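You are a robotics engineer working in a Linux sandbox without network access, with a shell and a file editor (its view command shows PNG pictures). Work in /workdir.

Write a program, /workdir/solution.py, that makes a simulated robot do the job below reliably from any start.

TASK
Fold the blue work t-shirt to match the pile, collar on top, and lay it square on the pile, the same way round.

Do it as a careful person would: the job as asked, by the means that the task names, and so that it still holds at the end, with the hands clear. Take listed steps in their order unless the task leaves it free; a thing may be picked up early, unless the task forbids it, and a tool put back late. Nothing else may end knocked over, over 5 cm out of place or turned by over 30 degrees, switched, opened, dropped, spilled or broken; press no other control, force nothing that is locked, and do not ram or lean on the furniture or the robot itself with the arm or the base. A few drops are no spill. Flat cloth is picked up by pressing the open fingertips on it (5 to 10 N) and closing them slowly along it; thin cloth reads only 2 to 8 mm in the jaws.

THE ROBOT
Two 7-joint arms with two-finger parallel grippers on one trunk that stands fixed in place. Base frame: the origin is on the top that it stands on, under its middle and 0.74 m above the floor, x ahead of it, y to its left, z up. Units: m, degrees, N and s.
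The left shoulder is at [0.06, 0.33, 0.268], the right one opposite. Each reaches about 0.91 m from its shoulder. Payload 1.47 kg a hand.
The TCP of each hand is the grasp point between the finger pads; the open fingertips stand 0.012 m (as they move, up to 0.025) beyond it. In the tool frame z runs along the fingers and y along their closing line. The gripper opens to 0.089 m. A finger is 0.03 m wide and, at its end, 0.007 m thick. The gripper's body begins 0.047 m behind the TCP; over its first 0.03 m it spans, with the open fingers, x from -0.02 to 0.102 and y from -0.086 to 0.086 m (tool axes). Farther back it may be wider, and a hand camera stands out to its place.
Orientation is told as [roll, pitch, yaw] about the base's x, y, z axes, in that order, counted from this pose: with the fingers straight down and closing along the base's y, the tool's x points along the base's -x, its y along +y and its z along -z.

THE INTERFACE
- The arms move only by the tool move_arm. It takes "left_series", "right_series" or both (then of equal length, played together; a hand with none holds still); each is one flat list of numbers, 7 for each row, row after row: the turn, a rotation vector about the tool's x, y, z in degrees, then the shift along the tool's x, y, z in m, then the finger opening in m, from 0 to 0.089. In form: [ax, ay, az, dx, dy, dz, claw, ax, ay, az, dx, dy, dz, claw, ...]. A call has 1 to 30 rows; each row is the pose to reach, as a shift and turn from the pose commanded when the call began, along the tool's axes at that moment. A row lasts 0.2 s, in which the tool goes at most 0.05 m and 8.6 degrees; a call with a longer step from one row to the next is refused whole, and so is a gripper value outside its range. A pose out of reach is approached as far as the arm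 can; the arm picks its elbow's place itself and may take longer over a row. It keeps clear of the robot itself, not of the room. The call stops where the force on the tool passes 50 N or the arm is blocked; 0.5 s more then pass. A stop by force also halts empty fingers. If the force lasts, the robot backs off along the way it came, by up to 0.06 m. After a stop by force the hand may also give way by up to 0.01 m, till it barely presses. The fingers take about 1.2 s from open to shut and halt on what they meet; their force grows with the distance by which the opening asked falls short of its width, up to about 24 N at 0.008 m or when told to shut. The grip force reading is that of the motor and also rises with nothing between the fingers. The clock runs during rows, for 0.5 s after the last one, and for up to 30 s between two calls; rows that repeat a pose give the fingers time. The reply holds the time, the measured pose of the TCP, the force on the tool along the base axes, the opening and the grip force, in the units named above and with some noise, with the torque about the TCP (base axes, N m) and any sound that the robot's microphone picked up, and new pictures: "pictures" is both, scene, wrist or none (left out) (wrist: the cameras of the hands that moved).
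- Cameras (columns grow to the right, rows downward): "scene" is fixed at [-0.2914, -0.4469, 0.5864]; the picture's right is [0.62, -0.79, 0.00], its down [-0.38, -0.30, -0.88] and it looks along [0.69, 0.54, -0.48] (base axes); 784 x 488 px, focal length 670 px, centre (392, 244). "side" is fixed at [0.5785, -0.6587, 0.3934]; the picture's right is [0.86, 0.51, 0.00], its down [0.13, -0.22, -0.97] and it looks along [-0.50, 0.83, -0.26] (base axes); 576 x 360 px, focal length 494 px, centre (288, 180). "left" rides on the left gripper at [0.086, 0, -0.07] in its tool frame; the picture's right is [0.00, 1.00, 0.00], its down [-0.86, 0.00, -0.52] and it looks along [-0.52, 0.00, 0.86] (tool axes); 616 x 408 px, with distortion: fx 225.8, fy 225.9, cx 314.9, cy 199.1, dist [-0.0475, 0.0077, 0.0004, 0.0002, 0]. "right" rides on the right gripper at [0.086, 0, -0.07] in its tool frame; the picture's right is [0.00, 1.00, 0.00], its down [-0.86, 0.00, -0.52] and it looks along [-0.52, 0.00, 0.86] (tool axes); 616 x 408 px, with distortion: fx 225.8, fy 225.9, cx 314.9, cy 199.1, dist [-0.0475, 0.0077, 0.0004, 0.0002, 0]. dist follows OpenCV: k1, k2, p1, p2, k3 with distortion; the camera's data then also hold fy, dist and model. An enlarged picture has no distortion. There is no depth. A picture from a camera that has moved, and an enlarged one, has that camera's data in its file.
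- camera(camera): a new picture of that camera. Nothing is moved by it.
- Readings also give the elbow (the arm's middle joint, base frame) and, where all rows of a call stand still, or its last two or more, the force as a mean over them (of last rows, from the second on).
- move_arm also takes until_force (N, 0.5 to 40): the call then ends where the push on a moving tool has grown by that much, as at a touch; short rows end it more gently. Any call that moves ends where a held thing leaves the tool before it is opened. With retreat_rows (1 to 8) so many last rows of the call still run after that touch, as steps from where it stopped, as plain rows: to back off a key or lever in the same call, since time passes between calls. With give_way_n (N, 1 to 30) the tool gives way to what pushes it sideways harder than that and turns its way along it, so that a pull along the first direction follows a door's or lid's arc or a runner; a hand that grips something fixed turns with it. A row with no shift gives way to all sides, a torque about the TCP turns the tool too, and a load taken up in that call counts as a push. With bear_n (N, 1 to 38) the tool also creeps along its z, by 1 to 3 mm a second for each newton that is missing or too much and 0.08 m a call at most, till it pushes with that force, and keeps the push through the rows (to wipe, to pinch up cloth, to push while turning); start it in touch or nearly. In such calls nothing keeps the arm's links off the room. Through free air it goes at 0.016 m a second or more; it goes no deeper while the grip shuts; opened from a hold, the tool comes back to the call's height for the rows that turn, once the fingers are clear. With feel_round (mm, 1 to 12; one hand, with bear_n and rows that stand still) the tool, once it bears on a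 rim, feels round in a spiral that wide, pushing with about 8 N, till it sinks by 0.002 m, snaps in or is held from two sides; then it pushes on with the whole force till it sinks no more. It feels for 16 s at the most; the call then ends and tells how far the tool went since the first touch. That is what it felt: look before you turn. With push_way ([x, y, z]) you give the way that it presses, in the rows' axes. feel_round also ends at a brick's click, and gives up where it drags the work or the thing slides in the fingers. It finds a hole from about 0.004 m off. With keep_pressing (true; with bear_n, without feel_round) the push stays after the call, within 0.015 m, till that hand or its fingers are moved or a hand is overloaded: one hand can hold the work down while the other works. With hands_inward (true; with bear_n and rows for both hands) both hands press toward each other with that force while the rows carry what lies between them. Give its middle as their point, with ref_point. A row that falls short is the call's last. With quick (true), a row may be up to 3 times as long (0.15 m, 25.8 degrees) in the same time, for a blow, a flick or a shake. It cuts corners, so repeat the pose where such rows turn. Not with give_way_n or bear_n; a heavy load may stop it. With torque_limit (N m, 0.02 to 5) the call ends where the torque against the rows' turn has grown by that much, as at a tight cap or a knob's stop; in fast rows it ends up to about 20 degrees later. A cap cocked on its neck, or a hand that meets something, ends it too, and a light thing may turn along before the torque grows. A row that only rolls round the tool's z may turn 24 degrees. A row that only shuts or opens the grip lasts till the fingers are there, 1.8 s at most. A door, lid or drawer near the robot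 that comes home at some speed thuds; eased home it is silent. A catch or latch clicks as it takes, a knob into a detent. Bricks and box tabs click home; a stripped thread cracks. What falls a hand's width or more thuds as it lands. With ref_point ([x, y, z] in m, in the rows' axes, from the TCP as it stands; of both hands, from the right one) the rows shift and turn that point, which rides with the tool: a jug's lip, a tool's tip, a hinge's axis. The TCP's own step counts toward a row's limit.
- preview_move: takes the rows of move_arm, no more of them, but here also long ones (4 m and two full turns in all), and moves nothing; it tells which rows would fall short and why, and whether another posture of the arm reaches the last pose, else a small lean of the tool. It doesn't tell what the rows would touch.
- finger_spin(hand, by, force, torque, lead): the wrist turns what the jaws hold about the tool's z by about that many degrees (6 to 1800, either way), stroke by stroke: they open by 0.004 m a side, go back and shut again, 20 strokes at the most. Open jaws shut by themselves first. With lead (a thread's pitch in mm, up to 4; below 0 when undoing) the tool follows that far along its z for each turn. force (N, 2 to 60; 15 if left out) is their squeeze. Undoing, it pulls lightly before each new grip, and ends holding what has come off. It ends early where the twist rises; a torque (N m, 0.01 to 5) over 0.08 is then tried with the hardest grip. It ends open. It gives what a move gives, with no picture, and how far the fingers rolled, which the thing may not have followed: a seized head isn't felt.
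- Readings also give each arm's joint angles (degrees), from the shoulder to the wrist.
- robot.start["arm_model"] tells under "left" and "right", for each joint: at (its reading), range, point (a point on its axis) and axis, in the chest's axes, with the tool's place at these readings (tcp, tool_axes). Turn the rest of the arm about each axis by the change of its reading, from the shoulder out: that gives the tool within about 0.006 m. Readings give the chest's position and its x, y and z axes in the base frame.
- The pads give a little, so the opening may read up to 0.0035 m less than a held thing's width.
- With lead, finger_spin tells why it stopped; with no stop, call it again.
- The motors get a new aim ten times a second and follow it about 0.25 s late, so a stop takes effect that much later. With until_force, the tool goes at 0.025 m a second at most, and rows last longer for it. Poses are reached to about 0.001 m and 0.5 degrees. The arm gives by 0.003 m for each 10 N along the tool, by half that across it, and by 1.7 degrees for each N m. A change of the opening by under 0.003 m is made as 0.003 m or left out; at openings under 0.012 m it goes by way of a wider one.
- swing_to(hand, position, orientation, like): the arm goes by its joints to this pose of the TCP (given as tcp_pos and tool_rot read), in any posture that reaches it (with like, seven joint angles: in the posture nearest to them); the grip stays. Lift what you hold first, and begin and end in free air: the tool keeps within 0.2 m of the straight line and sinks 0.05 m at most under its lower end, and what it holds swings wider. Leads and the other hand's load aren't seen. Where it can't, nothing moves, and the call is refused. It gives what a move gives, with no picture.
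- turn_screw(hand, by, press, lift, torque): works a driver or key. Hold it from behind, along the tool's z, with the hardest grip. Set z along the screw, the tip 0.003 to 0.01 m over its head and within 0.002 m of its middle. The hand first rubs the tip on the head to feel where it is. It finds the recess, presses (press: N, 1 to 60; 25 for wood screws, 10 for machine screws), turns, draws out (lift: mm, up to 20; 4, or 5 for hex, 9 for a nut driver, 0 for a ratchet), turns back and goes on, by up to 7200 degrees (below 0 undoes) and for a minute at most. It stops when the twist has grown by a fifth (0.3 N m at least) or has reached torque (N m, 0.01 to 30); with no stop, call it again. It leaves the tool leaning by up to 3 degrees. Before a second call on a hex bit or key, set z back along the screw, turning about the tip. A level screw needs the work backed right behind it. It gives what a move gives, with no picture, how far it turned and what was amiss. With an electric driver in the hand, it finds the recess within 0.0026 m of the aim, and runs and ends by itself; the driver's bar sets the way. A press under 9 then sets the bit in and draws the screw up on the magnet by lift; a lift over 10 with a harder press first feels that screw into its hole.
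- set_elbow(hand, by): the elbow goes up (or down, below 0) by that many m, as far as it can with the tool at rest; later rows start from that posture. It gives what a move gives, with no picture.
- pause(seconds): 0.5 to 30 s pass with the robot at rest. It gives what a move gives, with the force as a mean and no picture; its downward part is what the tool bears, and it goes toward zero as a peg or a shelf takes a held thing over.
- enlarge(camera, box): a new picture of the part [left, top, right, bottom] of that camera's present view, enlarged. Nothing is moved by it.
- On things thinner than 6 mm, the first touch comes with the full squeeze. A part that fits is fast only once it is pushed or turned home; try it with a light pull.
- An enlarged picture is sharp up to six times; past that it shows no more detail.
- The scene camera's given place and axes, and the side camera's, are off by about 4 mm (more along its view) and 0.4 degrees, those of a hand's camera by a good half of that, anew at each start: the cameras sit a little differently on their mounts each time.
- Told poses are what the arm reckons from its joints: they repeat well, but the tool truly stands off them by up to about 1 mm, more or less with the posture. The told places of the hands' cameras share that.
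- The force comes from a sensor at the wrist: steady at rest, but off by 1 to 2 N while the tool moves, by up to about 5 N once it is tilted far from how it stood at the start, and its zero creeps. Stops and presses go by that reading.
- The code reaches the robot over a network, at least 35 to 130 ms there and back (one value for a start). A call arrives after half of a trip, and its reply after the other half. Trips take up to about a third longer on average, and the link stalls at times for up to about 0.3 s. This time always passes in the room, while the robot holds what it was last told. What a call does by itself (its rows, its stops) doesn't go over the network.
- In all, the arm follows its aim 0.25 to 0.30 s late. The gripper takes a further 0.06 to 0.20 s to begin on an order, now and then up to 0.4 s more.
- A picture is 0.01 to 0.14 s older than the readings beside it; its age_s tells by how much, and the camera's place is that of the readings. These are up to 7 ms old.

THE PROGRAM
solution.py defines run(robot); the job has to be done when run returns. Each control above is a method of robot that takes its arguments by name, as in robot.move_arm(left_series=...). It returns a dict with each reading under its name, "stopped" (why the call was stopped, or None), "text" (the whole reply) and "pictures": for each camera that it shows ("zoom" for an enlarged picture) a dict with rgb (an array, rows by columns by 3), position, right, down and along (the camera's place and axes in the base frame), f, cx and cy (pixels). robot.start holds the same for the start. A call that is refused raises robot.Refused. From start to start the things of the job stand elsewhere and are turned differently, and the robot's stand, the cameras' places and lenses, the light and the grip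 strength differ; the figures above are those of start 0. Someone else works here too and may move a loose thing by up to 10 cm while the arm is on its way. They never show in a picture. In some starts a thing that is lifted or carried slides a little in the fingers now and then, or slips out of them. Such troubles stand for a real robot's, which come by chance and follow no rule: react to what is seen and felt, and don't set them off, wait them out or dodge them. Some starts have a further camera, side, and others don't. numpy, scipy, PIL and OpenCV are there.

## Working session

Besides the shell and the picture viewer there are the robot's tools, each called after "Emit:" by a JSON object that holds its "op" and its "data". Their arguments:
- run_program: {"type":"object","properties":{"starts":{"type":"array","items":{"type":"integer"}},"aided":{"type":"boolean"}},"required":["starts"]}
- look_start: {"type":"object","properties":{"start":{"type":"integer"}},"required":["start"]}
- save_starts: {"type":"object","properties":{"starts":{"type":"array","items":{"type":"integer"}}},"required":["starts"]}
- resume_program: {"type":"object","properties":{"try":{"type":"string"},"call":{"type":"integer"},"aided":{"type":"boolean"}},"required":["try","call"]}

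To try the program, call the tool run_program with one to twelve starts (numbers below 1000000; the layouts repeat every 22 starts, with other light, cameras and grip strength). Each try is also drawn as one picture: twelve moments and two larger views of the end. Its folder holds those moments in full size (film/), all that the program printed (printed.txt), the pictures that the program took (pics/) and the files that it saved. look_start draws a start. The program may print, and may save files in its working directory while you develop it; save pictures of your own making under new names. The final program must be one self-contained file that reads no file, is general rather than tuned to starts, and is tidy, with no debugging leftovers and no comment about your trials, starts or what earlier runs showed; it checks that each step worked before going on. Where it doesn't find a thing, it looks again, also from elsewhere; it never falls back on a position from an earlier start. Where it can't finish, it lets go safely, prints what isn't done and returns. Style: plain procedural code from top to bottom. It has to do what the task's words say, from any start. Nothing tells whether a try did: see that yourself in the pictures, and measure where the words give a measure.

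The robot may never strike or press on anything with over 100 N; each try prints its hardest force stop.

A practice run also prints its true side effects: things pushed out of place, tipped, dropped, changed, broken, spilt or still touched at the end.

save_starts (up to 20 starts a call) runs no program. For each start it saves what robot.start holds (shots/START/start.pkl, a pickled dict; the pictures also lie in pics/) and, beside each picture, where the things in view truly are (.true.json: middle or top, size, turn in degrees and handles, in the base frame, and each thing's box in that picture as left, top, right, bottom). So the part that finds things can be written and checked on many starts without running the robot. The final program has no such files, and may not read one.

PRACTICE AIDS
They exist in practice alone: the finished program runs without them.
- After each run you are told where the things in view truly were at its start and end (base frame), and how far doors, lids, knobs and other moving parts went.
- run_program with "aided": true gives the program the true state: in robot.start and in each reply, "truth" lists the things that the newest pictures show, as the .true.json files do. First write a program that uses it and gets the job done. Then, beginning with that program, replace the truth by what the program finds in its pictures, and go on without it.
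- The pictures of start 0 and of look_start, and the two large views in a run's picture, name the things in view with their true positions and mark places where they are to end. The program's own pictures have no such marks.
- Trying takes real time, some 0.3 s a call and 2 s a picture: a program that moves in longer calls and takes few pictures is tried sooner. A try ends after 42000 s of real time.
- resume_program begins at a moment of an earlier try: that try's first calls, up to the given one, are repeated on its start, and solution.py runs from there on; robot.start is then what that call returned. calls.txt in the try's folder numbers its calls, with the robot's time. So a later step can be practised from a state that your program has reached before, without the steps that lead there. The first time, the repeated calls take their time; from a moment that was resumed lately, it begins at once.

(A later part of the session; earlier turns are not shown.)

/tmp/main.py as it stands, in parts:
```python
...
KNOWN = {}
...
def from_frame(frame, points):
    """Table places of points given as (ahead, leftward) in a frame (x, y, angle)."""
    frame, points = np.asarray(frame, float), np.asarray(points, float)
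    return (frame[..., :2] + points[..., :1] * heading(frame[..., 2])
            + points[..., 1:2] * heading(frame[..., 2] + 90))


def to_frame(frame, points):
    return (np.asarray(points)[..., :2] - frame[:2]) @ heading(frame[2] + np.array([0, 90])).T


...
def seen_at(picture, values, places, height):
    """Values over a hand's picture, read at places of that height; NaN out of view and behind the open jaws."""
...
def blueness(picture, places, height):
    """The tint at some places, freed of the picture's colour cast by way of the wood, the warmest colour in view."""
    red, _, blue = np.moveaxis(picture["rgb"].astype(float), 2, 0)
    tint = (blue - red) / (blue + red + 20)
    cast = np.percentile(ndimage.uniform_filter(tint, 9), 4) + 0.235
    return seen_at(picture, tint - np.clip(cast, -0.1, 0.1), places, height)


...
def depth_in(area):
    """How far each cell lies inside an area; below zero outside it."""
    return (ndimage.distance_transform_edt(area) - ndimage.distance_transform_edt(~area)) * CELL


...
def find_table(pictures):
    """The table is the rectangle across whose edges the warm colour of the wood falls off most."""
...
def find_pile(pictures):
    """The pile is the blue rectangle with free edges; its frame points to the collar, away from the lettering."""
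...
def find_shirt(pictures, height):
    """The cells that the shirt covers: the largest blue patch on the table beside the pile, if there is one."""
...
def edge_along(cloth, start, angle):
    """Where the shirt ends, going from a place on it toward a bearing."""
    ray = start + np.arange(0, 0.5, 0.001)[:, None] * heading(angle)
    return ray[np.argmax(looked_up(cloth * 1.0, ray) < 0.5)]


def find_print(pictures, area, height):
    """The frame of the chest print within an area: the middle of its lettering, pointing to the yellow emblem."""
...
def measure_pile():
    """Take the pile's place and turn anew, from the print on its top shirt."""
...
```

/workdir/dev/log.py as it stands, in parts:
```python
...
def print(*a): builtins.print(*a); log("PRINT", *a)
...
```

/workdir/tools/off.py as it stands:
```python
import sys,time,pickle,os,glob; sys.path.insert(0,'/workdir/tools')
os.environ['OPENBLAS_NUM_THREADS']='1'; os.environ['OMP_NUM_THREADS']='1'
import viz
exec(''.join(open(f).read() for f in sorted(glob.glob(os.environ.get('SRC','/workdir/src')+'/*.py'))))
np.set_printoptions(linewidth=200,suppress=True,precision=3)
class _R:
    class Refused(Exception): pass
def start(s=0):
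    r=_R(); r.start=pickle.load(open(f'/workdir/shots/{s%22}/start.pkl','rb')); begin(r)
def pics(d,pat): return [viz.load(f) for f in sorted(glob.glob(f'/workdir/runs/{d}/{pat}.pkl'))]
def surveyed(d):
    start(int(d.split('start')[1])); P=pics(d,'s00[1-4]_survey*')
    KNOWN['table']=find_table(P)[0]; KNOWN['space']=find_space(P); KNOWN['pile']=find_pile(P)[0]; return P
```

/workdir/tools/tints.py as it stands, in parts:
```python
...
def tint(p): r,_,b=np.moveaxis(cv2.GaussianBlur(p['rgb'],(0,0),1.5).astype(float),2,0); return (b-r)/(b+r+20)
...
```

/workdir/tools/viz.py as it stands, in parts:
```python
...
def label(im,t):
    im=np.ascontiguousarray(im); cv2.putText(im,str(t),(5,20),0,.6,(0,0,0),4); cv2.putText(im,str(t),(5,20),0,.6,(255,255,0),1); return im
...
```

View /workdir/view/a.jpg

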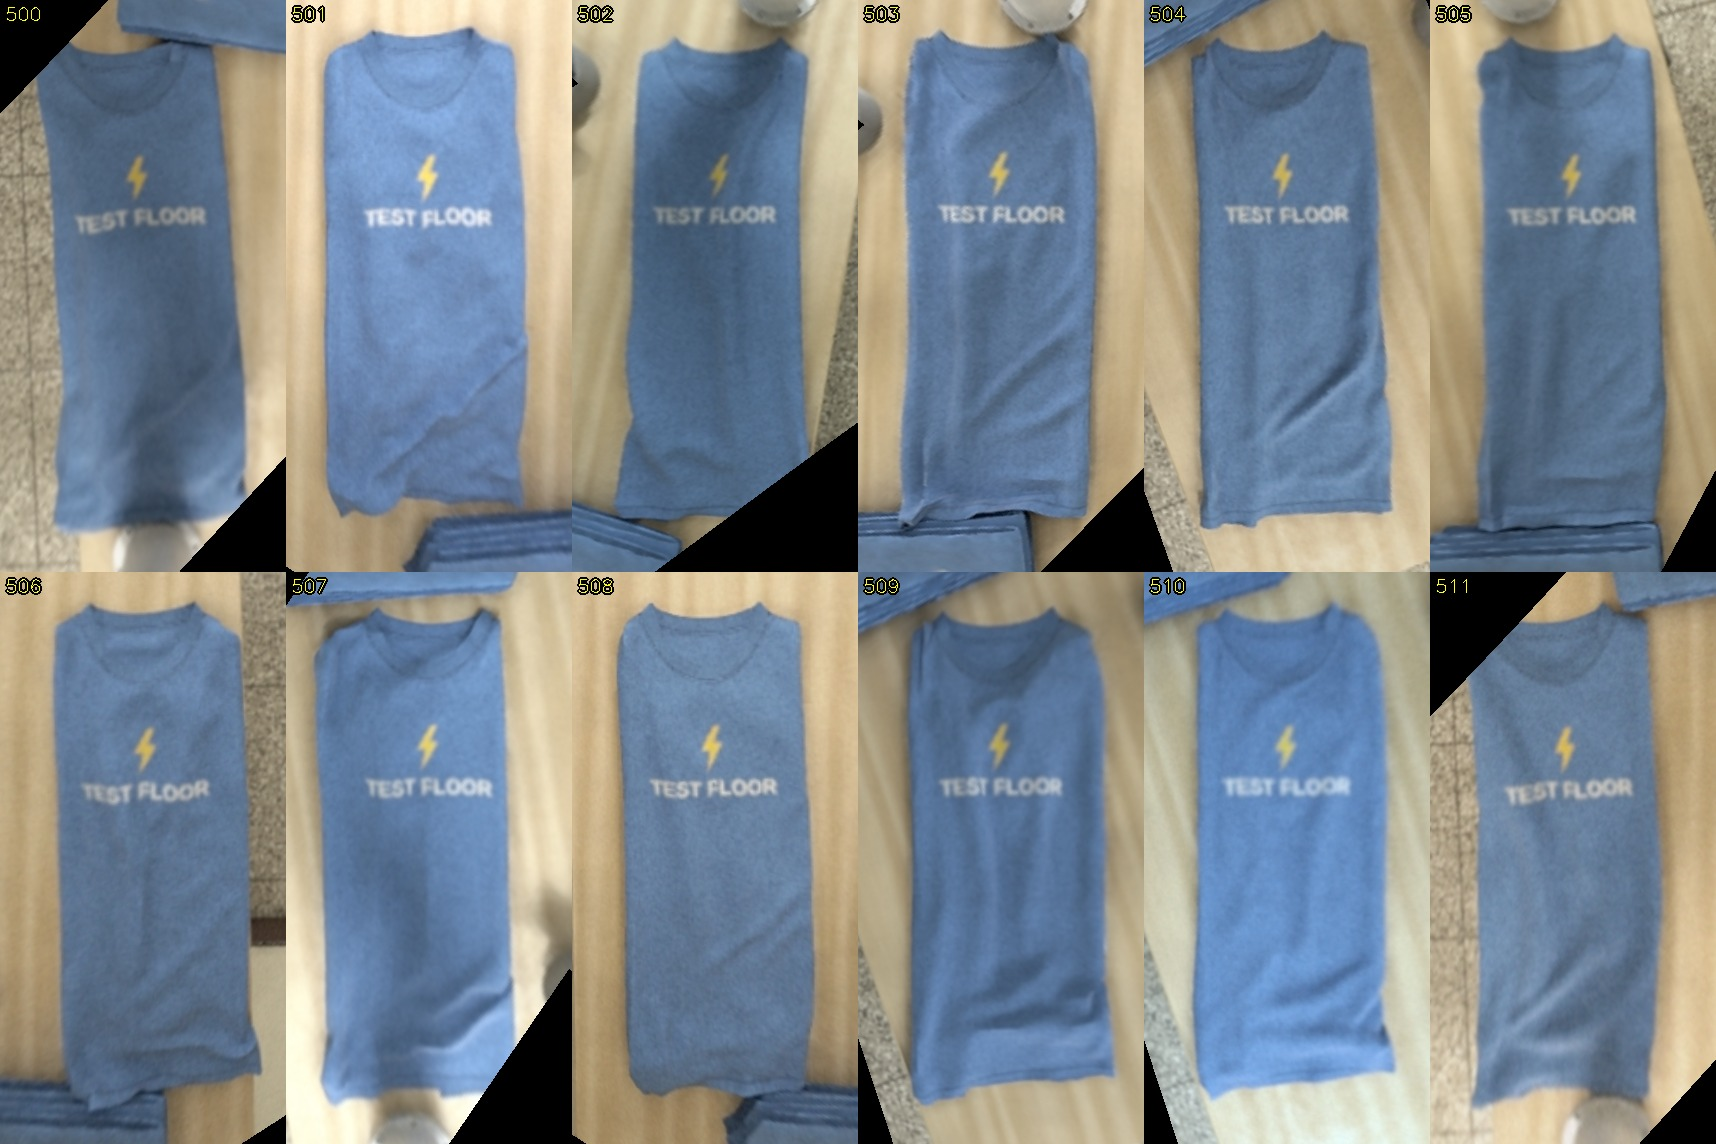

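```bash
cd /workdir && cat tools/edges.py; ls runs/044_start454 | tr '\n' ' '; cat dev/log.py
```

```text
# outline of the stack in the pile's frame (mm; + = near side) and the true corners
exec(open('/workdir/tools/off.py').read())
num=lambda s:np.array(re.findall(r'-?\d+\.?\d*',s),float)
KIND={**{k:'A' for k in (0,6,10)},**{k:'B' for k in (1,5,9,11,12,18,19,21)},15:'b',16:'b',**{k:'C' for k in (2,7,17)},**{k:'D' for k in (3,4,8,13,14,20)}}
out=[]
for d in sorted(sum([glob.glob('runs/'+a) for a in sys.argv[1].split(',')],[])):
    fs=sorted(glob.glob(d+'/s*pack*t_zoom.pkl'))
    if not fs: continue
    P=[viz.load(f) for f in fs]; F=P[0]['known']['pile']; P.sort(key=lambda p:np.linalg.norm(p['position'][:2]-F[:2])); p=P[0]
    L=np.stack(np.meshgrid(*[np.arange(-.23,.23,.001)]*2,indexing='ij'),-1)
    m=ndimage.binary_fill_holes(ndimage.binary_opening(np.nan_to_num(blueness(p,from_frame(F,L),.07))>0.02,iterations=2))
    lab=ndimage.label(m)[0]; Q=L[lab==lab[230,230]]*1000
    band=lambda a,b:Q[(Q[:,0]>a)&(Q[:,0]<b),1]
    s=int(d.split('start')[1]); line=f"{KIND[s%22]}{s%22:<2} {d[5:8]}/{s:<3} sh {band(80,200).max():4.0f} {band(80,200).min():4.0f} mid {band(-40,40).max():4.0f} {band(-40,40).min():4.0f} back {band(-200,-80).max():4.0f} {band(-200,-80).min():4.0f} len {Q[:,0].max():4.0f} {Q[:,0].min():4.0f}"
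    T=open(d+'/log.txt').read(); T=T[T.rindex('== lay_on_pile'):T.index('== check_pile')]
    o=[0,1] if F[1]>0 else [1,0]
    line+=' w '+str(num(re.findall(r'pinched.*(\[.*?\])',T)[-1])[o])
    outs=[num(x)[o].astype(int) for x in re.findall(r' out (\[.*?\])',T)]
    if outs: line+=' out '+' '.join(str(x) for x in (outs[-6],outs[-4],outs[-3],outs[-2]))
    for t in p['truth'] or []:
        if t['name'].startswith('blue'):
            g=lambda q:np.round(to_frame(F,np.array(q))*1000).astype(int); C=sorted(map(g,t['corners']),key=lambda c:(c[0]<0,-c[1]))
            line+=f" N {g(t['neck'])} C {g(t['centre'])} y {[int(c[1]) for c in C]} top {t['top_z']}"
    out.append(line)
print('\n'.join(sorted(out)))
calls.txt film film.png known_0.pk known_105.pk known_12.pk known_32.pk known_54.pk known_78.pk log.txt pics printed.txt s001_survey_leftT.pkl s002_survey_rightT.pkl s003_survey_leftT.pkl s004_survey_rightT.pkl s005_survey_rightT.pkl s006_open_hem_leftT.pkl s007_open_hem_rightT.pkl s008_open_hem_left.pkl s009_open_hem_right.pkl s010_open_hem_z55_scene.pkl s011_open_hem_z55_side.pkl s012_lay_flat_leftT.pkl s013_lay_flat_rightT.pkl s014_lay_flat_left.pkl s015_lay_flat_right.pkl s016_lay_flat_z69_scene.pkl s017_lay_flat_z69_side.pkl s018_fold_sides_leftT.pkl s019_fold_sides_rightT.pkl s020_fold_sides_left.pkl s021_fold_sides_right.pkl s022_fold_sides_z50_scene.pkl s023_fold_sides_z50_side.pkl s024_fold_sides_z25_scene.pkl s025_fold_sides_z25_side.pkl s026_lay_on_pile_rightT.pkl s027_lay_on_pile_leftT.pkl s028_lay_on_pile_rightT.pkl s029_lay_on_pile_left.pkl s030_lay_on_pile_right.pkl s031_lay_on_pile_z41_scene.pkl s032_lay_on_pile_z41_side.pkl s033_lay_on_pile_z27_scene.pkl s034_lay_on_pile_z27_side.pkl s035_check_pile_rightT.pkl s036_check_pile_packleft_zoom.pkl s037_check_pile_packright_zoom.pkl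 s038_check_pile_packscene_zoom.pkl s039_check_pile_packside_zoom.pkl solution.py 

# ================= development wrapper
import builtins, pickle, time, traceback
DEV = {"n": 0, "calls": 0, "step": ""}
np.set_printoptions(linewidth=200, suppress=True, precision=3)

def log(*a):
    with open("log.txt", "a") as f:
        builtins.print("[%d %.0f]" % (DEV["calls"], KNOWN["reply"]["time"]), *a, file=f)

def keep(p, name, truth=None):
    DEV["n"] += 1
    q = dict(p); q["truth"] = truth; q["rgb"] = cv2.imencode(".png", p["rgb"])[1]
    q["known"] = {k: KNOWN.get(k) for k in ("table", "pile")}
    pickle.dump(q, open("s%03d_%s_%s.pkl" % (DEV["n"], DEV["step"], name), "wb"))

_call = call
def call(control, **a):
    try:
        r = _call(control, **a)
    except Exception as e:
        DEV["calls"] += 1
        log("REFUSED", control, a.get("hand"), np.round(a.get("like", 0)), str(e)[:300]); raise
    DEV["calls"] += 1
    if r.get("stopped"): log("  stop", r["stopped"][:60]) if "until_force" in a else log("STOPPED", control, r["stopped"], *readings("joint angles").round())
    for k in r:
        if "reach" in k or "short" in k: log("  !!", control, k, str(r[k])[:400])
        if "sound" in k and r[k]: log("  sound", r[k])
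    if control in ("camera", "enlarge"):
        for k, p in r["pictures"].items():
            keep(p, DEV.get("tag", "") + k + ("T" if p["position"][2] > 0.53 and k in HANDS and KNOWN["jaws"] > .08 else ""), r.get("truth"))
    return r

def snap(tag):
    DEV["tag"] = tag + "_"
    for c in DEV["cams"]: call("camera", camera=c)
    DEV["tag"] = ""

def wrap(name, before=None, after=None):
    f = globals()[name]
    def g(*a, **k):
        if before: before(*a, **k)
        t = time.process_time(); r = f(*a, **k); DEV["dt"] = time.process_time() - t
        if after: after(r, *a, **k)
        return r
    g.__name__ = name; g.__doc__ = f.__doc__
    globals()[name] = g

def _tips(): return np.array([p + FINGERTIP * R[:, 2] for p, R in map(pose_now, (0, 1))])

def _out():
    t = _tips(); return np.array([np.degrees(np.arctan2(-pose_now(i)[1][:2, 2] @ heading(bearing(t[i] - t[1 - i])), -pose_now(i)[1][2, 2])) for i in (0, 1)]).round()

def _followed(r, postures, *a, **k):
    if not len(postures): return
    want = np.array([arm_chain(i, postures[-1:, i])[2][0] for i in (0, 1)])
    log(" at", *_tips(), "err", np.linalg.norm(_tips() - want, axis=1), "dq", np.abs(readings("joint angles") - postures[-1]).max(1).round(), "out", _out(), "w", readings("gripper_width") * 1000, "F", np.linalg.norm(readings("ft_force"), axis=1).round(), "q", *readings("joint angles").round(1))
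    if KNOWN["jaws"] < 0.01 and 0.21 < _tips()[0, 2] < 0.36: snap("z%02d" % (100 * _tips()[0, 2]))
wrap("follow", after=_followed)
wrap("pinch", after=lambda r, *a, **k: log(" pinched", *_tips(), readings("gripper_width") * 1000))
wrap("ranked", after=lambda r, routes, tries, keep=4: keep > 2 and log(" plans", len(routes), "%.1fs" % DEV["dt"], [round(p['cost']) for p in r], "price %.0f" % r[0]['price'], r[0]['hem'], r[0]['aims'].get('away',[np.zeros((2,3))])[0][:,:2].ravel()))
for _n in ("find_table", "find_pile", "find_print", "just_inside", "corners_toward", "find_shoulder", "creases", "shortfall"):
    wrap(_n, after=lambda r, *a, _n=_n, **k: log(" ", _n, str(r).replace("\n", "")))

def zoom(cam, centre, size, tag):
    p = _call("camera", camera=cam)["pictures"][cam]; DEV["calls"] += 1
    r = np.array(centre) - p["position"]; d = r @ p["along"]
    x, y = r @ p["right"] / d, r @ p["down"] / d; k = p.get("dist", [0, 0]); q = x * x + y * y; s = 1 + q * (k[0] + q * k[1])
    u, v, h = p["cx"] + p["f"] * x * s, p["cy"] + p["f"] * y * s, p["f"] * size / d; H, W = p["rgb"].shape[:2]
    box = [int(max(u - h, 0)), int(max(v - h, 0)), int(min(u + h, W)), int(min(v + h, H))]
    if d > 0 and box[2] - box[0] > 30 and box[3] - box[1] > 30:
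        DEV["tag"] = tag + cam + "_"; call("enlarge", camera=cam, box=box); DEV["tag"] = ""

def _packed(r, *a):
    if DEV["step"] == "check_pile":
        for cam in list(HANDS) + DEV["cams"]: zoom(cam, [*KNOWN["pile"][:2], .07], .27, "pack")
wrap("view_of_pile", after=_packed)
wrap("way_up", after=lambda r, *a, **k: crowding(as_followed(r), 0.4) > 0.3 and log("  way crowded", round(crowding(as_followed(r), 0.4), 1), round(crowding(as_followed(r), 0), 1)))
def _lean(): return np.array([np.degrees(np.arccos(-pose_now(i)[1][2, 2])) for i in (0, 1)]).round()
def _spread(): return np.linalg.norm(np.subtract(*[held_point(p + FINGERTIP * R[:, 2], R) for p, R in map(pose_now, (0, 1))]))
def _taut(r, plan):
    log(" taut %.3f -> %.3f" % (DEV["slack"], _spread()), "lean", _lean(), "w", readings("gripper_width") * 1000, "dF", np.linalg.norm(readings("ft_force") - DEV["F"], axis=1).round(1)); snap("z%02d" % (100 * _tips()[0, 2]))
wrap("draw_taut", lambda p: DEV.update(slack=_spread(), F=readings("ft_force")), _taut)

wrap("allow_for_leans", lambda p: DEV.update(a=np.array(p["aims"]["lay"])), lambda r, p: log(" post", 1000 * (to_frame(KNOWN["pile"], p["aims"]["lay"][0, 0]) - to_frame(KNOWN["pile"], DEV["a"][0, 0]))))

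def _enter(n):
    def f(*a, **k):
        DEV["step"] = n
        log("==", n, a, "wall %d" % (time.time() - DEV["t0"]))
        pickle.dump(({k: v for k, v in KNOWN.items() if k not in ("robot", "reply", "space", "plan")}, np.float16(KNOWN["space"]), a), open("known_%d.pk" % DEV["calls"], "wb"))
    return f
for _n in [n for n in ("survey", "open_hem", "lay_flat", "fold_sides", "lay_on_pile", "check_pile", "recover") if n in globals()]:
    wrap(_n, _enter(_n), lambda r, *a, _n=_n, **k: log("   ->", _n, r))

def print(*a): builtins.print(*a); log("PRINT", *a)
_run = run
def run(robot):
    DEV["t0"] = time.time()
    DEV["cams"] = [c for c in ("scene", "side") if c in robot.start["pictures"]] or ["scene"]
    KNOWN["reply"] = robot.start
    try:
        globals().get("experiment", _run)(robot)
    except Exception:
        log(traceback.format_exc())
    log("END wall %d" % (time.time() - DEV["t0"]))
```

```bash
cd /workdir && cat > tools/table.py <<'EOF'
# one row per run (from pics/): strip before P4 and pack after; cached in view/table.pkl
exec(open('/workdir/tools/off.py').read())
import json
KIND={**{k:'A' for k in (0,6,10)},**{k:'B' for k in (1,5,9,11,12,18,19,21)},15:'b',16:'b',**{k:'C' for k in (2,7,17)},**{k:'D' for k in (3,4,8,13,14,20)}}
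def load(f):
    p={k:np.array(v) if isinstance(v,list) else v for k,v in json.load(open(f[:-3]+'json')).items()}; p['rgb']=cv2.imread(f)[...,::-1].copy(); return p
S=440; res=.46/S; L=np.stack(np.meshgrid(*[np.arange(S)*-res+.23]*2,indexing='ij'),-1)
L2=np.stack(np.meshgrid(*[np.arange(-.2,.2,.002)]*2,indexing='ij'),-1)
def ridge(p,F):
    U=from_frame(F,L2); light=seen_at(p,np.log(p['rgb'][...,2]+10.),U,.08); tint=blueness(p,U,.08)
    area=(np.abs(L2[...,1])<.1)&(L2[...,0]>-.04)&(L2[...,0]<.085); ok=~ndimage.binary_dilation(tint<.6*np.nanmedian(tint[area]),iterations=5)
    g=np.abs(ndimage.gaussian_filter(np.where(ok,ndimage.gaussian_filter(np.nan_to_num(light),(1,1.5),order=(0,1)),0),(6,1)))
    return 1000*g[area].max()
def outline(p,F,h):
    m=ndimage.binary_fill_holes(ndimage.binary_opening(np.nan_to_num(blueness(p,from_frame(F,L),h))>0.02,iterations=2)); lab=ndimage.label(m)[0]; m=lab==lab[S//2,S//2]; Q=L[m]*1000
    band=lambda a,b:Q[(Q[:,0]>a)&(Q[:,0]<b),1]
    return [band(80,200).max(),band(80,200).min(),band(-40,40).max(),band(-40,40).min(),band(-200,-80).max(),band(-200,-80).min(),Q[:,0].max(),Q[:,0].min()]
TB=pickle.load(open('view/table.pkl','rb')) if os.path.exists('view/table.pkl') else {}
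for d in sorted(sum([glob.glob('runs/'+a) for a in sys.argv[1].split(',')],[])):
    s=int(d.split('start')[1])
    if d not in TB:
      try:
        start(s)
        P=[load(f) for f in sorted(glob.glob(d+'/pics/*t.png')) if '/000_' not in f]
        KNOWN['table']=find_table(P[:4])[0]; KNOWN['pile']=find_pile(P[:4])[0]
        I=[i for i in range(4,len(P)) if np.linalg.norm(P[i]['position']-P[4]['position'])<.04]
        view_of_pile=lambda:[P[4]]; measure_pile(); F=KNOWN['pile']
        k=max(i for i in I if i<I[-1]-4); Q=P[k+1:k+3]; cloth=find_shirt(Q,.008); lt=find_print(Q,depth_in(cloth)>.02,.012)
        w=1000*np.array([[to_frame(lt,edge_along(cloth,from_frame(lt,(a,0)),lt[2]+t))[1] for t in (90,-90)] for a in (-.38,-.25,-.108,0,.1,.18)])
        im=np.uint8(255*(np.nan_to_num(np.stack([seen_at(P[I[-1]],P[I[-1]]['rgb'][...,c]*1.,from_frame(F,L),.072) for c in range(3)],-1))/255)**.75).copy()
        TB[d]=dict(s=s,kind=KIND[s%22],strip=w,pack=outline(P[I[-1]],F,.07),ridge=ridge(P[I[-1]],F),F=F,lt=lt,im=cv2.imencode('.jpg',im)[1])
      except Exception as e: print(d,repr(e)); continue
pickle.dump(TB,open('view/table.pkl','wb'))
rows=[(r['kind'].upper(),np.ptp(r['strip'][2:5],axis=1).mean(),d,r) for d,r in TB.items() if any(d.startswith('runs/'+a.strip('*')) for a in sys.argv[1].split(','))]
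for k,w,d,r in sorted(rows):
    p=r['pack']; print(f"{r['kind']}{r['s']%22:<2} {d[5:8]}/{r['s']:<3} strip {w:.0f} top {np.ptp(r['strip'][5]):.0f} off {r['strip'][3].mean():3.0f} | sh {p[0]-p[1]:.0f} mid {p[2]-p[3]:.0f} ctr {(p[0]+p[1])/2:3.0f} len {p[6]:.0f} ridge {r['ridge']:3.0f}")
EOF
time python3 tools/table.py '040*,041*,042*,043*,044*,045*'
```

```text
A6  044/446 strip 251 top 251 off  -1 | sh 291 mid 281 ctr  -8 len 175 ridge  33
A10 040/208 strip 254 top 251 off  -6 | sh 268 mid 269 ctr   1 len 178 ridge 131
A10 042/340 strip 254 top 253 off -18 | sh 290 mid 286 ctr   9 len 185 ridge  46
A0  042/308 strip 255 top 251 off  -2 | sh 286 mid 283 ctr   4 len 174 ridge  47
A0  044/462 strip 256 top 237 off  -7 | sh 293 mid 285 ctr   3 len 184 ridge  54
A6  042/314 strip 257 top 249 off  -0 | sh 296 mid 292 ctr  -2 len 172 ridge  61
A10 042/274 strip 258 top 257 off  -5 | sh 290 mid 279 ctr  -9 len 179 ridge  31
A10 042/362 strip 258 top 252 off  -2 | sh 269 mid 272 ctr   2 len 178 ridge  91
A0  041/242 strip 258 top 255 off   0 | sh 297 mid 288 ctr -15 len 182 ridge  36
A6  044/468 strip 258 top 247 off -10 | sh 305 mid 289 ctr  -6 len 180 ridge  39
A6  040/226 strip 259 top 251 off   1 | sh 319 mid 295 ctr  -3 len 187 ridge  39
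A10 043/406 strip 259 top 259 off  -2 | sh 281 mid 281 ctr   8 len 187 ridge  45
A6  042/270 strip 259 top 257 off  -7 | sh 299 mid 284 ctr  -2 len 180 ridge  57
A6  041/248 strip 260 top 255 off  -3 | sh 309 mid 299 ctr  15 len 192 ridge  45
A10 042/296 strip 260 top 260 off   5 | sh 301 mid 297 ctr  18 len 186 ridge  40
A0  040/220 strip 260 top 259 off  -4 | sh 311 mid 296 ctr  -8 len 184 ridge  33
A6  040/204 strip 260 top 249 off  -2 | sh 290 mid 286 ctr   9 len 184 ridge  44
A0  042/286 strip 260 top 251 off  -6 | sh 283 mid 282 ctr   8 len 178 ridge  43
A10 042/318 strip 260 top 257 off  -5 | sh 294 mid 291 ctr  -5 len 189 ridge  57
A6  043/402 strip 260 top 255 off -12 | sh 302 mid 290 ctr  -1 len 188 ridge  92
A10 041/230 strip 261 top 247 off  -2 | sh 276 mid 274 ctr  -1 len 174 ridge 121
A0  040/198 strip 262 top 261 off  11 | sh 305 mid 294 ctr  11 len 189 ridge  32
A6  042/292 strip 263 top 259 off  -3 | sh 291 mid 283 ctr   8 len 176 ridge  76
A10 042/252 strip 263 top 251 off  -8 | sh 288 mid 286 ctr   7 len 182 ridge  25
A0  045/506 strip 265 top 259 off  -9 | sh 296 mid 288 ctr  13 len 187 ridge 102
A0  044/440 strip 266 top 245 off  -3 | sh 299 mid 292 ctr  -6 len 168 ridge  33
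A0  042/264 strip 266 top 259 off  -4 | sh 286 mid 291 ctr  10 len 183 ridge  65
B18 045/502 strip 232 top 233 off  -1 | sh 298 mid 285 ctr  -9 len 183 ridge  31
B21 045/505 strip 243 top 239 off   4 | sh 293 mid 286 ctr  12 len 179 ridge  40
B11 043/407 strip 244 top 252 off   1 | sh 303 mid 292 ctr   9 len 183 ridge  42
b15 043/411 strip 245 top 252 off  -5 | sh 294 mid 290 ctr   6 len 184 ridge  41
b16 045/500 strip 248 top 252 off   3 | sh 303 mid 296 ctr   9 len 180 ridge  47
B5  045/511 strip 250 top 228 off   9 | sh 286 mid 279 ctr  -9 len 181 ridge  32
B5  040/181 strip 252 top 246 off   2 | sh 316 mid 296 ctr  -3 len 193 ridge  28
b16 040/170 strip 255 top 247 off   3 | sh 289 mid 276 ctr   9 len 189 ridge  41
B9  043/405 strip 255 top 249 off  -6 | sh 293 mid 288 ctr   1 len 187 ridge  49
B5  043/401 strip 256 top 229 off   9 | sh 297 mid 296 ctr  -9 len 181 ridge  45
B12 043/408 strip 257 top 250 off  -6 | sh 293 mid 285 ctr  -2 len 180 ridge  48
B21 040/197 strip 260 top 257 off   1 | sh 292 mid 284 ctr  -7 len 185 ridge  31
B1  045/507 strip 260 top 260 off  22 | sh 315 mid 299 ctr   2 len 181 ridge  20
B5  041/247 strip 264 top 244 off   9 | sh 288 mid 292 ctr -11 len 178 ridge  84
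B19 045/503 strip 266 top 254 off   1 | sh 330 mid 302 ctr  -0 len 187 ridge  36
B19 040/195 strip 267 top 252 off -10 | sh 280 mid 283 ctr   7 len 180 ridge  32
C17 041/237 strip 250 top 247 off  -2 | sh 283 mid 278 ctr  -8 len 185 ridge  36
C7  043/403 strip 252 top 253 off  -2 | sh 291 mid 288 ctr  -9 len 177 ridge  57
C2  045/508 strip 257 top 256 off  -1 | sh 285 mid 275 ctr  -2 len 189 ridge  30
C7  041/249 strip 264 top 255 off   9 | sh 285 mid 281 ctr  -5 len 184 ridge  27
C7  040/183 strip 264 top 255 off   9 | sh 305 mid 301 ctr  -4 len 186 ridge  28
C17 040/215 strip 264 top 247 off   8 | sh 317 mid 311 ctr  -7 len 186 ridge  38
C17 045/501 strip 272 top 267 off   6 | sh 299 mid 304 ctr   4 len 200 ridge 108
D20 045/504 strip 250 top 248 off  -3 | sh 278 mid 282 ctr   3 len 177 ridge  46
D4  043/400 strip 252 top 249 off  -6 | sh 304 mid 289 ctr -18 len 187 ridge  41
D8  044/448 strip 252 top 184 off  -4 | sh 279 mid 276 ctr   5 len 177 ridge  48
D14 044/454 strip 253 top 248 off  -1 | sh 274 mid 273 ctr   2 len 186 ridge  95
D14 041/234 strip 253 top 245 off  -5 | sh 280 mid 277 ctr   2 len 191 ridge  38
D8  041/250 strip 255 top 237 off  -7 | sh 286 mid 286 ctr -10 len 193 ridge  49
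D14 044/476 strip 255 top 248 off  -6 | sh 290 mid 283 ctr  -7 len 189 ridge  45
D4  044/466 strip 257 top 189 off -26 | sh 293 mid 297 ctr  -4 len 168 ridge  42
D20 044/460 strip 257 top 256 off  -4 | sh 301 mid 294 ctr   6 len 182 ridge  51
D20 041/240 strip 258 top 252 off  -4 | sh 285 mid 279 ctr   8 len 174 ridge  49
D3  044/443 strip 258 top 247 off  -2 | sh 279 mid 284 ctr   4 len 187 ridge  44
D4  044/444 strip 258 top 199 off   2 | sh 284 mid 285 ctr   2 len 188 ridge  47
D14 043/410 strip 259 top 248 off   0 | sh 272 mid 271 ctr   2 len 186 ridge  70
D13 043/409 strip 260 top 244 off  -8 | sh 272 mid 275 ctr  -3 len 181 ridge  62
D8  043/404 strip 261 top 255 off  -9 | sh 283 mid 282 ctr  -6 len 182 ridge  48
D4  045/510 strip 261 top 253 off  -8 | sh 288 mid 282 ctr  -4 len 186 ridge  38
D13 041/233 strip 261 top 210 off  -7 | sh 292 mid 292 ctr -12 len 184 ridge  25
D4  041/246 strip 264 top 229 off -18 | sh 284 mid 281 ctr  -7 len 184 ridge  64
D13 044/453 strip 266 top 198 off   4 | sh 294 mid 297 ctr  10 len 187 ridge  52
D3  045/509 strip 270 top 258 off  -8 | sh 292 mid 293 ctr  -9 len 187 ridge  89
D3  041/245 strip 270 top 254 off   7 | sh 291 mid 292 ctr  -4 len 176 ridge  36
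D13 040/167 strip 271 top 221 off  -1 | sh 288 mid 288 ctr  -5 len 187 ridge  78
real	4m12.225s
user	4m9.426s
sys	0m8.871s
```

```bash
cd /workdir && for r in 025 027 029 031 032 036 038 041; do f=$(ls -d runs/${r}_start*/solution.py | head -1); echo "== $r"; grep -n "^FOLD_ASIDE\|^CREASE_BEHIND" $f; awk '/^def strip_routes/,/outline = /' $f | grep -A3 "lay = "; done
```

```text
== 025
599:FOLD_ASIDE = 0.125
    lay = [(ahead, height, SPAN + 0.02) for ahead, height in [(0.095, 0.5), (-0.028, 0.364), (-0.114, 0.304), (-0.135, 0.245),
                                                              (-0.012, 0.137), (0.044, 0.076), (0.102, 0.018)]]
    outline = [(-SPAN / 2 - 0.035, 0.13), (SPAN / 2 + 0.015, 0.13), (SPAN / 2 + 0.045, 0.07)]
== 027
604:FOLD_ASIDE = 0.125
    lay = [(ahead, height, SPAN + 0.02) for ahead, height in [(0.095, 0.5), (-0.028, 0.364), (-0.114, 0.304), (-0.135, 0.245),
                                                              (-0.012, 0.137), (0.044, 0.076), (0.102, 0.018)]]
    outline = [(-SPAN / 2 - 0.035, 0.13), (SPAN / 2 + 0.015, 0.13), (SPAN / 2 + 0.045, 0.07)]
== 029
619:FOLD_ASIDE = 0.128
    lay = [(ahead, height, SPAN + 0.02) for ahead, height in [(0.092, 0.506), (-0.031, 0.37), (-0.117, 0.31), (-0.138, 0.251),
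                                                              (-0.012, 0.14), (0.047, 0.076), (0.105, 0.018)]]
    outline = [(-SPAN / 2 - 0.035, 0.13), (SPAN / 2 + 0.015, 0.13), (SPAN / 2 + 0.045, 0.07)]
== 031
619:FOLD_ASIDE = 0.134
    lay = [(ahead, height, SPAN + 0.02) for ahead, height in [(0.08, 0.512), (-0.037, 0.382), (-0.123, 0.322), (-0.144, 0.263),
                                                              (-0.012, 0.146), (0.053, 0.076), (0.111, 0.018)]]
    outline = [(-SPAN / 2 - 0.035, 0.13), (SPAN / 2 + 0.015, 0.13), (SPAN / 2 + 0.045, 0.07)]
== 032
619:FOLD_ASIDE = 0.129
    lay = [(ahead, height, SPAN + 0.02) for ahead, height in [(0.09, 0.507), (-0.032, 0.372), (-0.118, 0.312), (-0.139, 0.253),
                                                              (-0.012, 0.141), (0.048, 0.076), (0.106, 0.018)]]
    outline = [(-SPAN / 2 - 0.035, 0.13), (SPAN / 2 + 0.015, 0.13), (SPAN / 2 + 0.045, 0.07)]
== 036
623:FOLD_ASIDE = 0.129
    lay = [(ahead, height, SPAN + 0.02) for ahead, height in [(0.09, 0.507), (-0.032, 0.372), (-0.118, 0.312), (-0.139, 0.253),
                                                              (-0.012, 0.141), (0.048, 0.076), (0.106, 0.018)]]
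    outline = [(-SPAN / 2 - 0.035, 0.13), (SPAN / 2 + 0.015, 0.13), (SPAN / 2 + 0.045, 0.07)]
== 038
626:FOLD_ASIDE = 0.129
    lay = [(ahead, height, SPAN + 0.02) for ahead, height in [(0.09, 0.507), (-0.032, 0.372), (-0.118, 0.312), (-0.139, 0.253),
                                                              (-0.012, 0.141), (0.048, 0.076), (0.106, 0.018)]]
    outline = [(-SPAN / 2 - 0.035, 0.13), (SPAN / 2 + 0.015, 0.13), (SPAN / 2 + 0.045, 0.07)]
== 041
633:FOLD_ASIDE = 0.129
638:CREASE_BEHIND, CREASE_ASIDE = 0.108, 0.063
    lay = [(ahead, height, SPAN + 0.02) for ahead, height in [(0.09, 0.507), (-0.032, 0.372), (-0.118, 0.312), (-0.139, 0.253),
                                                              (-0.012, 0.141), (0.048, 0.076), (0.106, 0.018)]]
    outline = [(-SPAN / 2 - 0.035, 0.13), (SPAN / 2 + 0.015, 0.13), (SPAN / 2 + 0.045, 0.07)]
```

```bash
cd /workdir && cat dev/x_cup.py; cat tools/cups.py; cat tools/cupn.py; ls -d runs/031* runs/032*
```

```text
_lay_down = lay_down
def lay_down(plan, pace=0.04):
    if DEV["step"] != "lay_on_pile": return _lay_down(plan, pace)
    pile = KNOWN["pile"]; near = pile_side(); far = 1 - near; way = heading(pile[2])
    base = np.concatenate([plan["aims"][leg] for leg in ("apart", "apart", "lay", "away")])
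    line = base[:, 0, :3] - base[:, 1, :3]; across = line[0] / np.linalg.norm(line[0])
    want = np.linalg.norm(np.subtract(*[held_point(*arm_chain(i, plan["lay"][:1, i])[2:])[0] for i in (0, 1)]))
    base[:, :, :3] -= (line @ across - want)[:, None, None] * [across / 2, -across / 2]
    signs = -np.sign(to_frame(pile, base[0])[:, 1]); cams = DEV["cams"]
    touch = to_frame(pile, base[2])[:, 0].mean(); sh = to_frame(pile, KNOWN["shoulders"][far]); ns = to_frame(pile, KNOWN["shoulders"][near])
    most = min(.19 if abs(ns[1]) < .2 else .215, max(touch, sh[0] + np.sqrt(max(.905 ** 2 - (abs(sh[1] - to_frame(pile, base[2, far])[1])) ** 2, 0))))
    def look(tag, cs):
        DEV["cams"] = cs; snap(tag); DEV["cams"] = []
    DEV["cams"] = []; home = readings("joint angles")
    V = [dict(cup=-22), dict(), dict(far=1), dict(swing=1), dict(cup=-22, swing=1), dict(cup=-22, lean=20), dict(cup=-22, lean=-20), dict(cup=-22, dip=.015), dict(cup=-22, far=1)]
    for n, v in enumerate(V):
        aims = base.copy(); guess = np.concatenate([[readings("joint angles"), home], plan["lay"], plan["away"]]); k = 0
        high = np.interp(aims[:, :, 2].min(1) - PILE_HEIGHT, (.1, .27), (0, 1)); late = np.interp(aims[:, :, 2].min(1) - PILE_HEIGHT, (.03, .1), (0, 1))
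        aims[:, :, 3] += v.get("cup", 0) * np.outer(high, signs)
        if "far" in v:
            aims[1:6, :, :2] += np.outer([most - touch] * 2 + [most - touch + .03, most - touch + .02, .015], way)[:, None]
        if "lean" in v:
            z = arm_chain(near, plan["down"][-1:, near])[3][0, :, 2]; f = heading(plan["aims"]["down"][-1][near, 3]); inward = np.sign(f @ (plan["aims"]["down"][-1][far] - plan["aims"]["down"][-1][near])[:2])
            aims[:, near, 4] = np.degrees(np.arctan2(z[:2] @ f, -z[2])) + inward * v["lean"] * late; aims[:, near, 8] = 8
        if "dip" in v: aims[:, near, 2] += v["dip"] * late
        if "swing" in v:
            aims[1:3, :, :2] += (.15 - touch) * way
            aims[2, :, 2] -= .018
            pump = np.repeat(aims[1:2], 5, 0); pump[:, :, :2] -= np.outer([.017, .045, .045, .017, 0], way)[:, None]
            aims = np.insert(aims, 2, pump, 0); guess = np.insert(guess, 2, [home] * 5, 0); k = 5
        cost, run = solve(aims, guess, 25, np.arange(len(aims))[:, None] > 0)
        clash = crowding(as_followed(run), 0); T = [arm_chain(i, run[:, i]) for i in (0, 1)]
        outs = [np.degrees(np.arctan2(T[i][3][[1, 6 + k], :2, 2] @ heading(pile[2] + 90) * signs[i], -T[i][3][[1, 6 + k], 2, 2])).round() for i in (near, far)]
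        short = shortfall(run[1:7 + k])
        log(" CUP", n, v, "cost %.0f clash %.1f short %.3f" % (cost, clash, short), "twist", [round(wrapped(bearing(T[i][3][2 + k, :2, 1]) - bearing(aimed_axes(base[2, i])[:2, 1])) * signs[i]) for i in (near, far)],
            "touch", to_frame(pile, np.array([held_point(*T[i][2:])[2 + k] for i in (near, far)]))[:, 0], "out", *outs)
        if clash > 1 or short > .004: continue
        follow(run[1:2], .02); call("pause", seconds=.7); look("c%dhang" % n, [HANDS[near]])
        t = KNOWN["reply"]["time"]; rows = len(rows_through(run[2:7 + k], .049 if k else pace, 8.2)["left_series"]) / 7
        follow(run[2:7 + k], .049 if k else pace); log(" CUP rows", rows, "took %.1f" % (KNOWN["reply"]["time"] - t)); look("c%dlaid" % n, list(HANDS))
        if n == len(V) - 1: plan.update(lay=run[7 + k:-1], away=run[-1:])
        else: follow(np.concatenate([run[2 + k:6 + k][::-1], run[1:2]]), .035)
    DEV["cams"] = cams
    _lay_down(plan, pace)
# in-hand views of each landing, in the pile's frame
exec(open('/workdir/tools/off.py').read())
ims=[]; S=270; which=int(sys.argv[2])
def raw(p,U,h):
    u,v=viz.project(p,np.concatenate([U,np.full(U.shape[:-1]+(1,),h)],-1)); return cv2.remap(p['rgb'],np.float32(u-.5),np.float32(v-.5),cv2.INTER_AREA)
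for d in sorted(sum([glob.glob('runs/'+p) for p in sys.argv[1].split(',')],[])):
    F=[viz.load(f) for f in glob.glob(d+'/s*pack*t_zoom.pkl')]; pile=F[0]['known']['pile']; F.sort(key=lambda p:np.linalg.norm(p['position'][:2]-pile[:2]))
    hand=HANDS[(pile[1]<0)^which]; fs=sorted(glob.glob(d+f'/s*laid_{hand}.pkl')); row=[]
    for f,p in [(f,viz.load(f)) for f in fs]+[('_end_',F[0])]:
        res=.42/S; L=np.stack(np.meshgrid(np.arange(S)*-res+.23,np.arange(S)*-res+.21,indexing='ij'),-1)
        im=np.uint8(255*(raw(p,from_frame(pile,L),.072)/255)**.75).copy(); px=lambda q:np.int32((np.array([.23,.21])-q)/res)[::-1]
        cv2.rectangle(im,px((.18,.14)),px((-.18,-.14)),(255,0,0),1)
        for t in p['truth'] or []:
            if t['name'].startswith('blue'):
                for k,Q in enumerate(t['own_corners']+[t['neck']]): q=px(to_frame(pile,Q)); cv2.circle(im,q,2,(255,0,0),-1); cv2.putText(im,'0123N'[k],q+[3,0],0,.4,(255,0,0),1)
        row.append(viz.label(im,d.split('start')[1]+' '+f.split('_')[-2]))
    ims+=row+[np.zeros((1,1,3),np.uint8)]*(10-len(row))
viz.tile(ims,5,'view/a.jpg')
# truth at each in-hand landing
exec(open('/workdir/tools/off.py').read())
for d in sorted(sum([glob.glob('runs/'+p) for p in sys.argv[1].split(',')],[])):
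    print(d); seen=set(); line=''
    for f in sorted(glob.glob(d+'/s*_c[0-9]*.pkl')):
        p=pickle.load(open(f,'rb')); F=p['known']['pile']; tag=f.split('_')[-2]
        for t in p['truth'] or []:
            if t['name'].startswith('blue') and tag not in seen:
                seen.add(tag); g=lambda q:np.round(to_frame(F,np.array(q))*1000).astype(int)
                C=sorted(sorted(map(g,t['corners']),key=lambda c:-c[0])[:2],key=lambda c:-c[1]); Y=[g(c)[1] for c in t['corners']]
                if 'hang' in tag: line=f"  {tag[:2]} hang N {g(t['neck'])} C {g(t['centre'])[1]} y {max(Y)} {min(Y)}".ljust(44)
                else: print(line,'| N',g(t['neck']),'C',g(t['centre'])[1],'sh',*C,'w',C[0][1]-C[1][1],'mid',(C[0][1]+C[1][1])//2,'hem',g(t['own_corners'][0]),g(t['own_corners'][1]))
runs/031_start34
runs/031_start36
runs/031_start41
runs/031_start42
runs/031_start74
runs/031_start76
runs/032_start115
runs/032_start134
runs/032_start62
runs/032_start89
runs/032_start91
runs/032_start94
```

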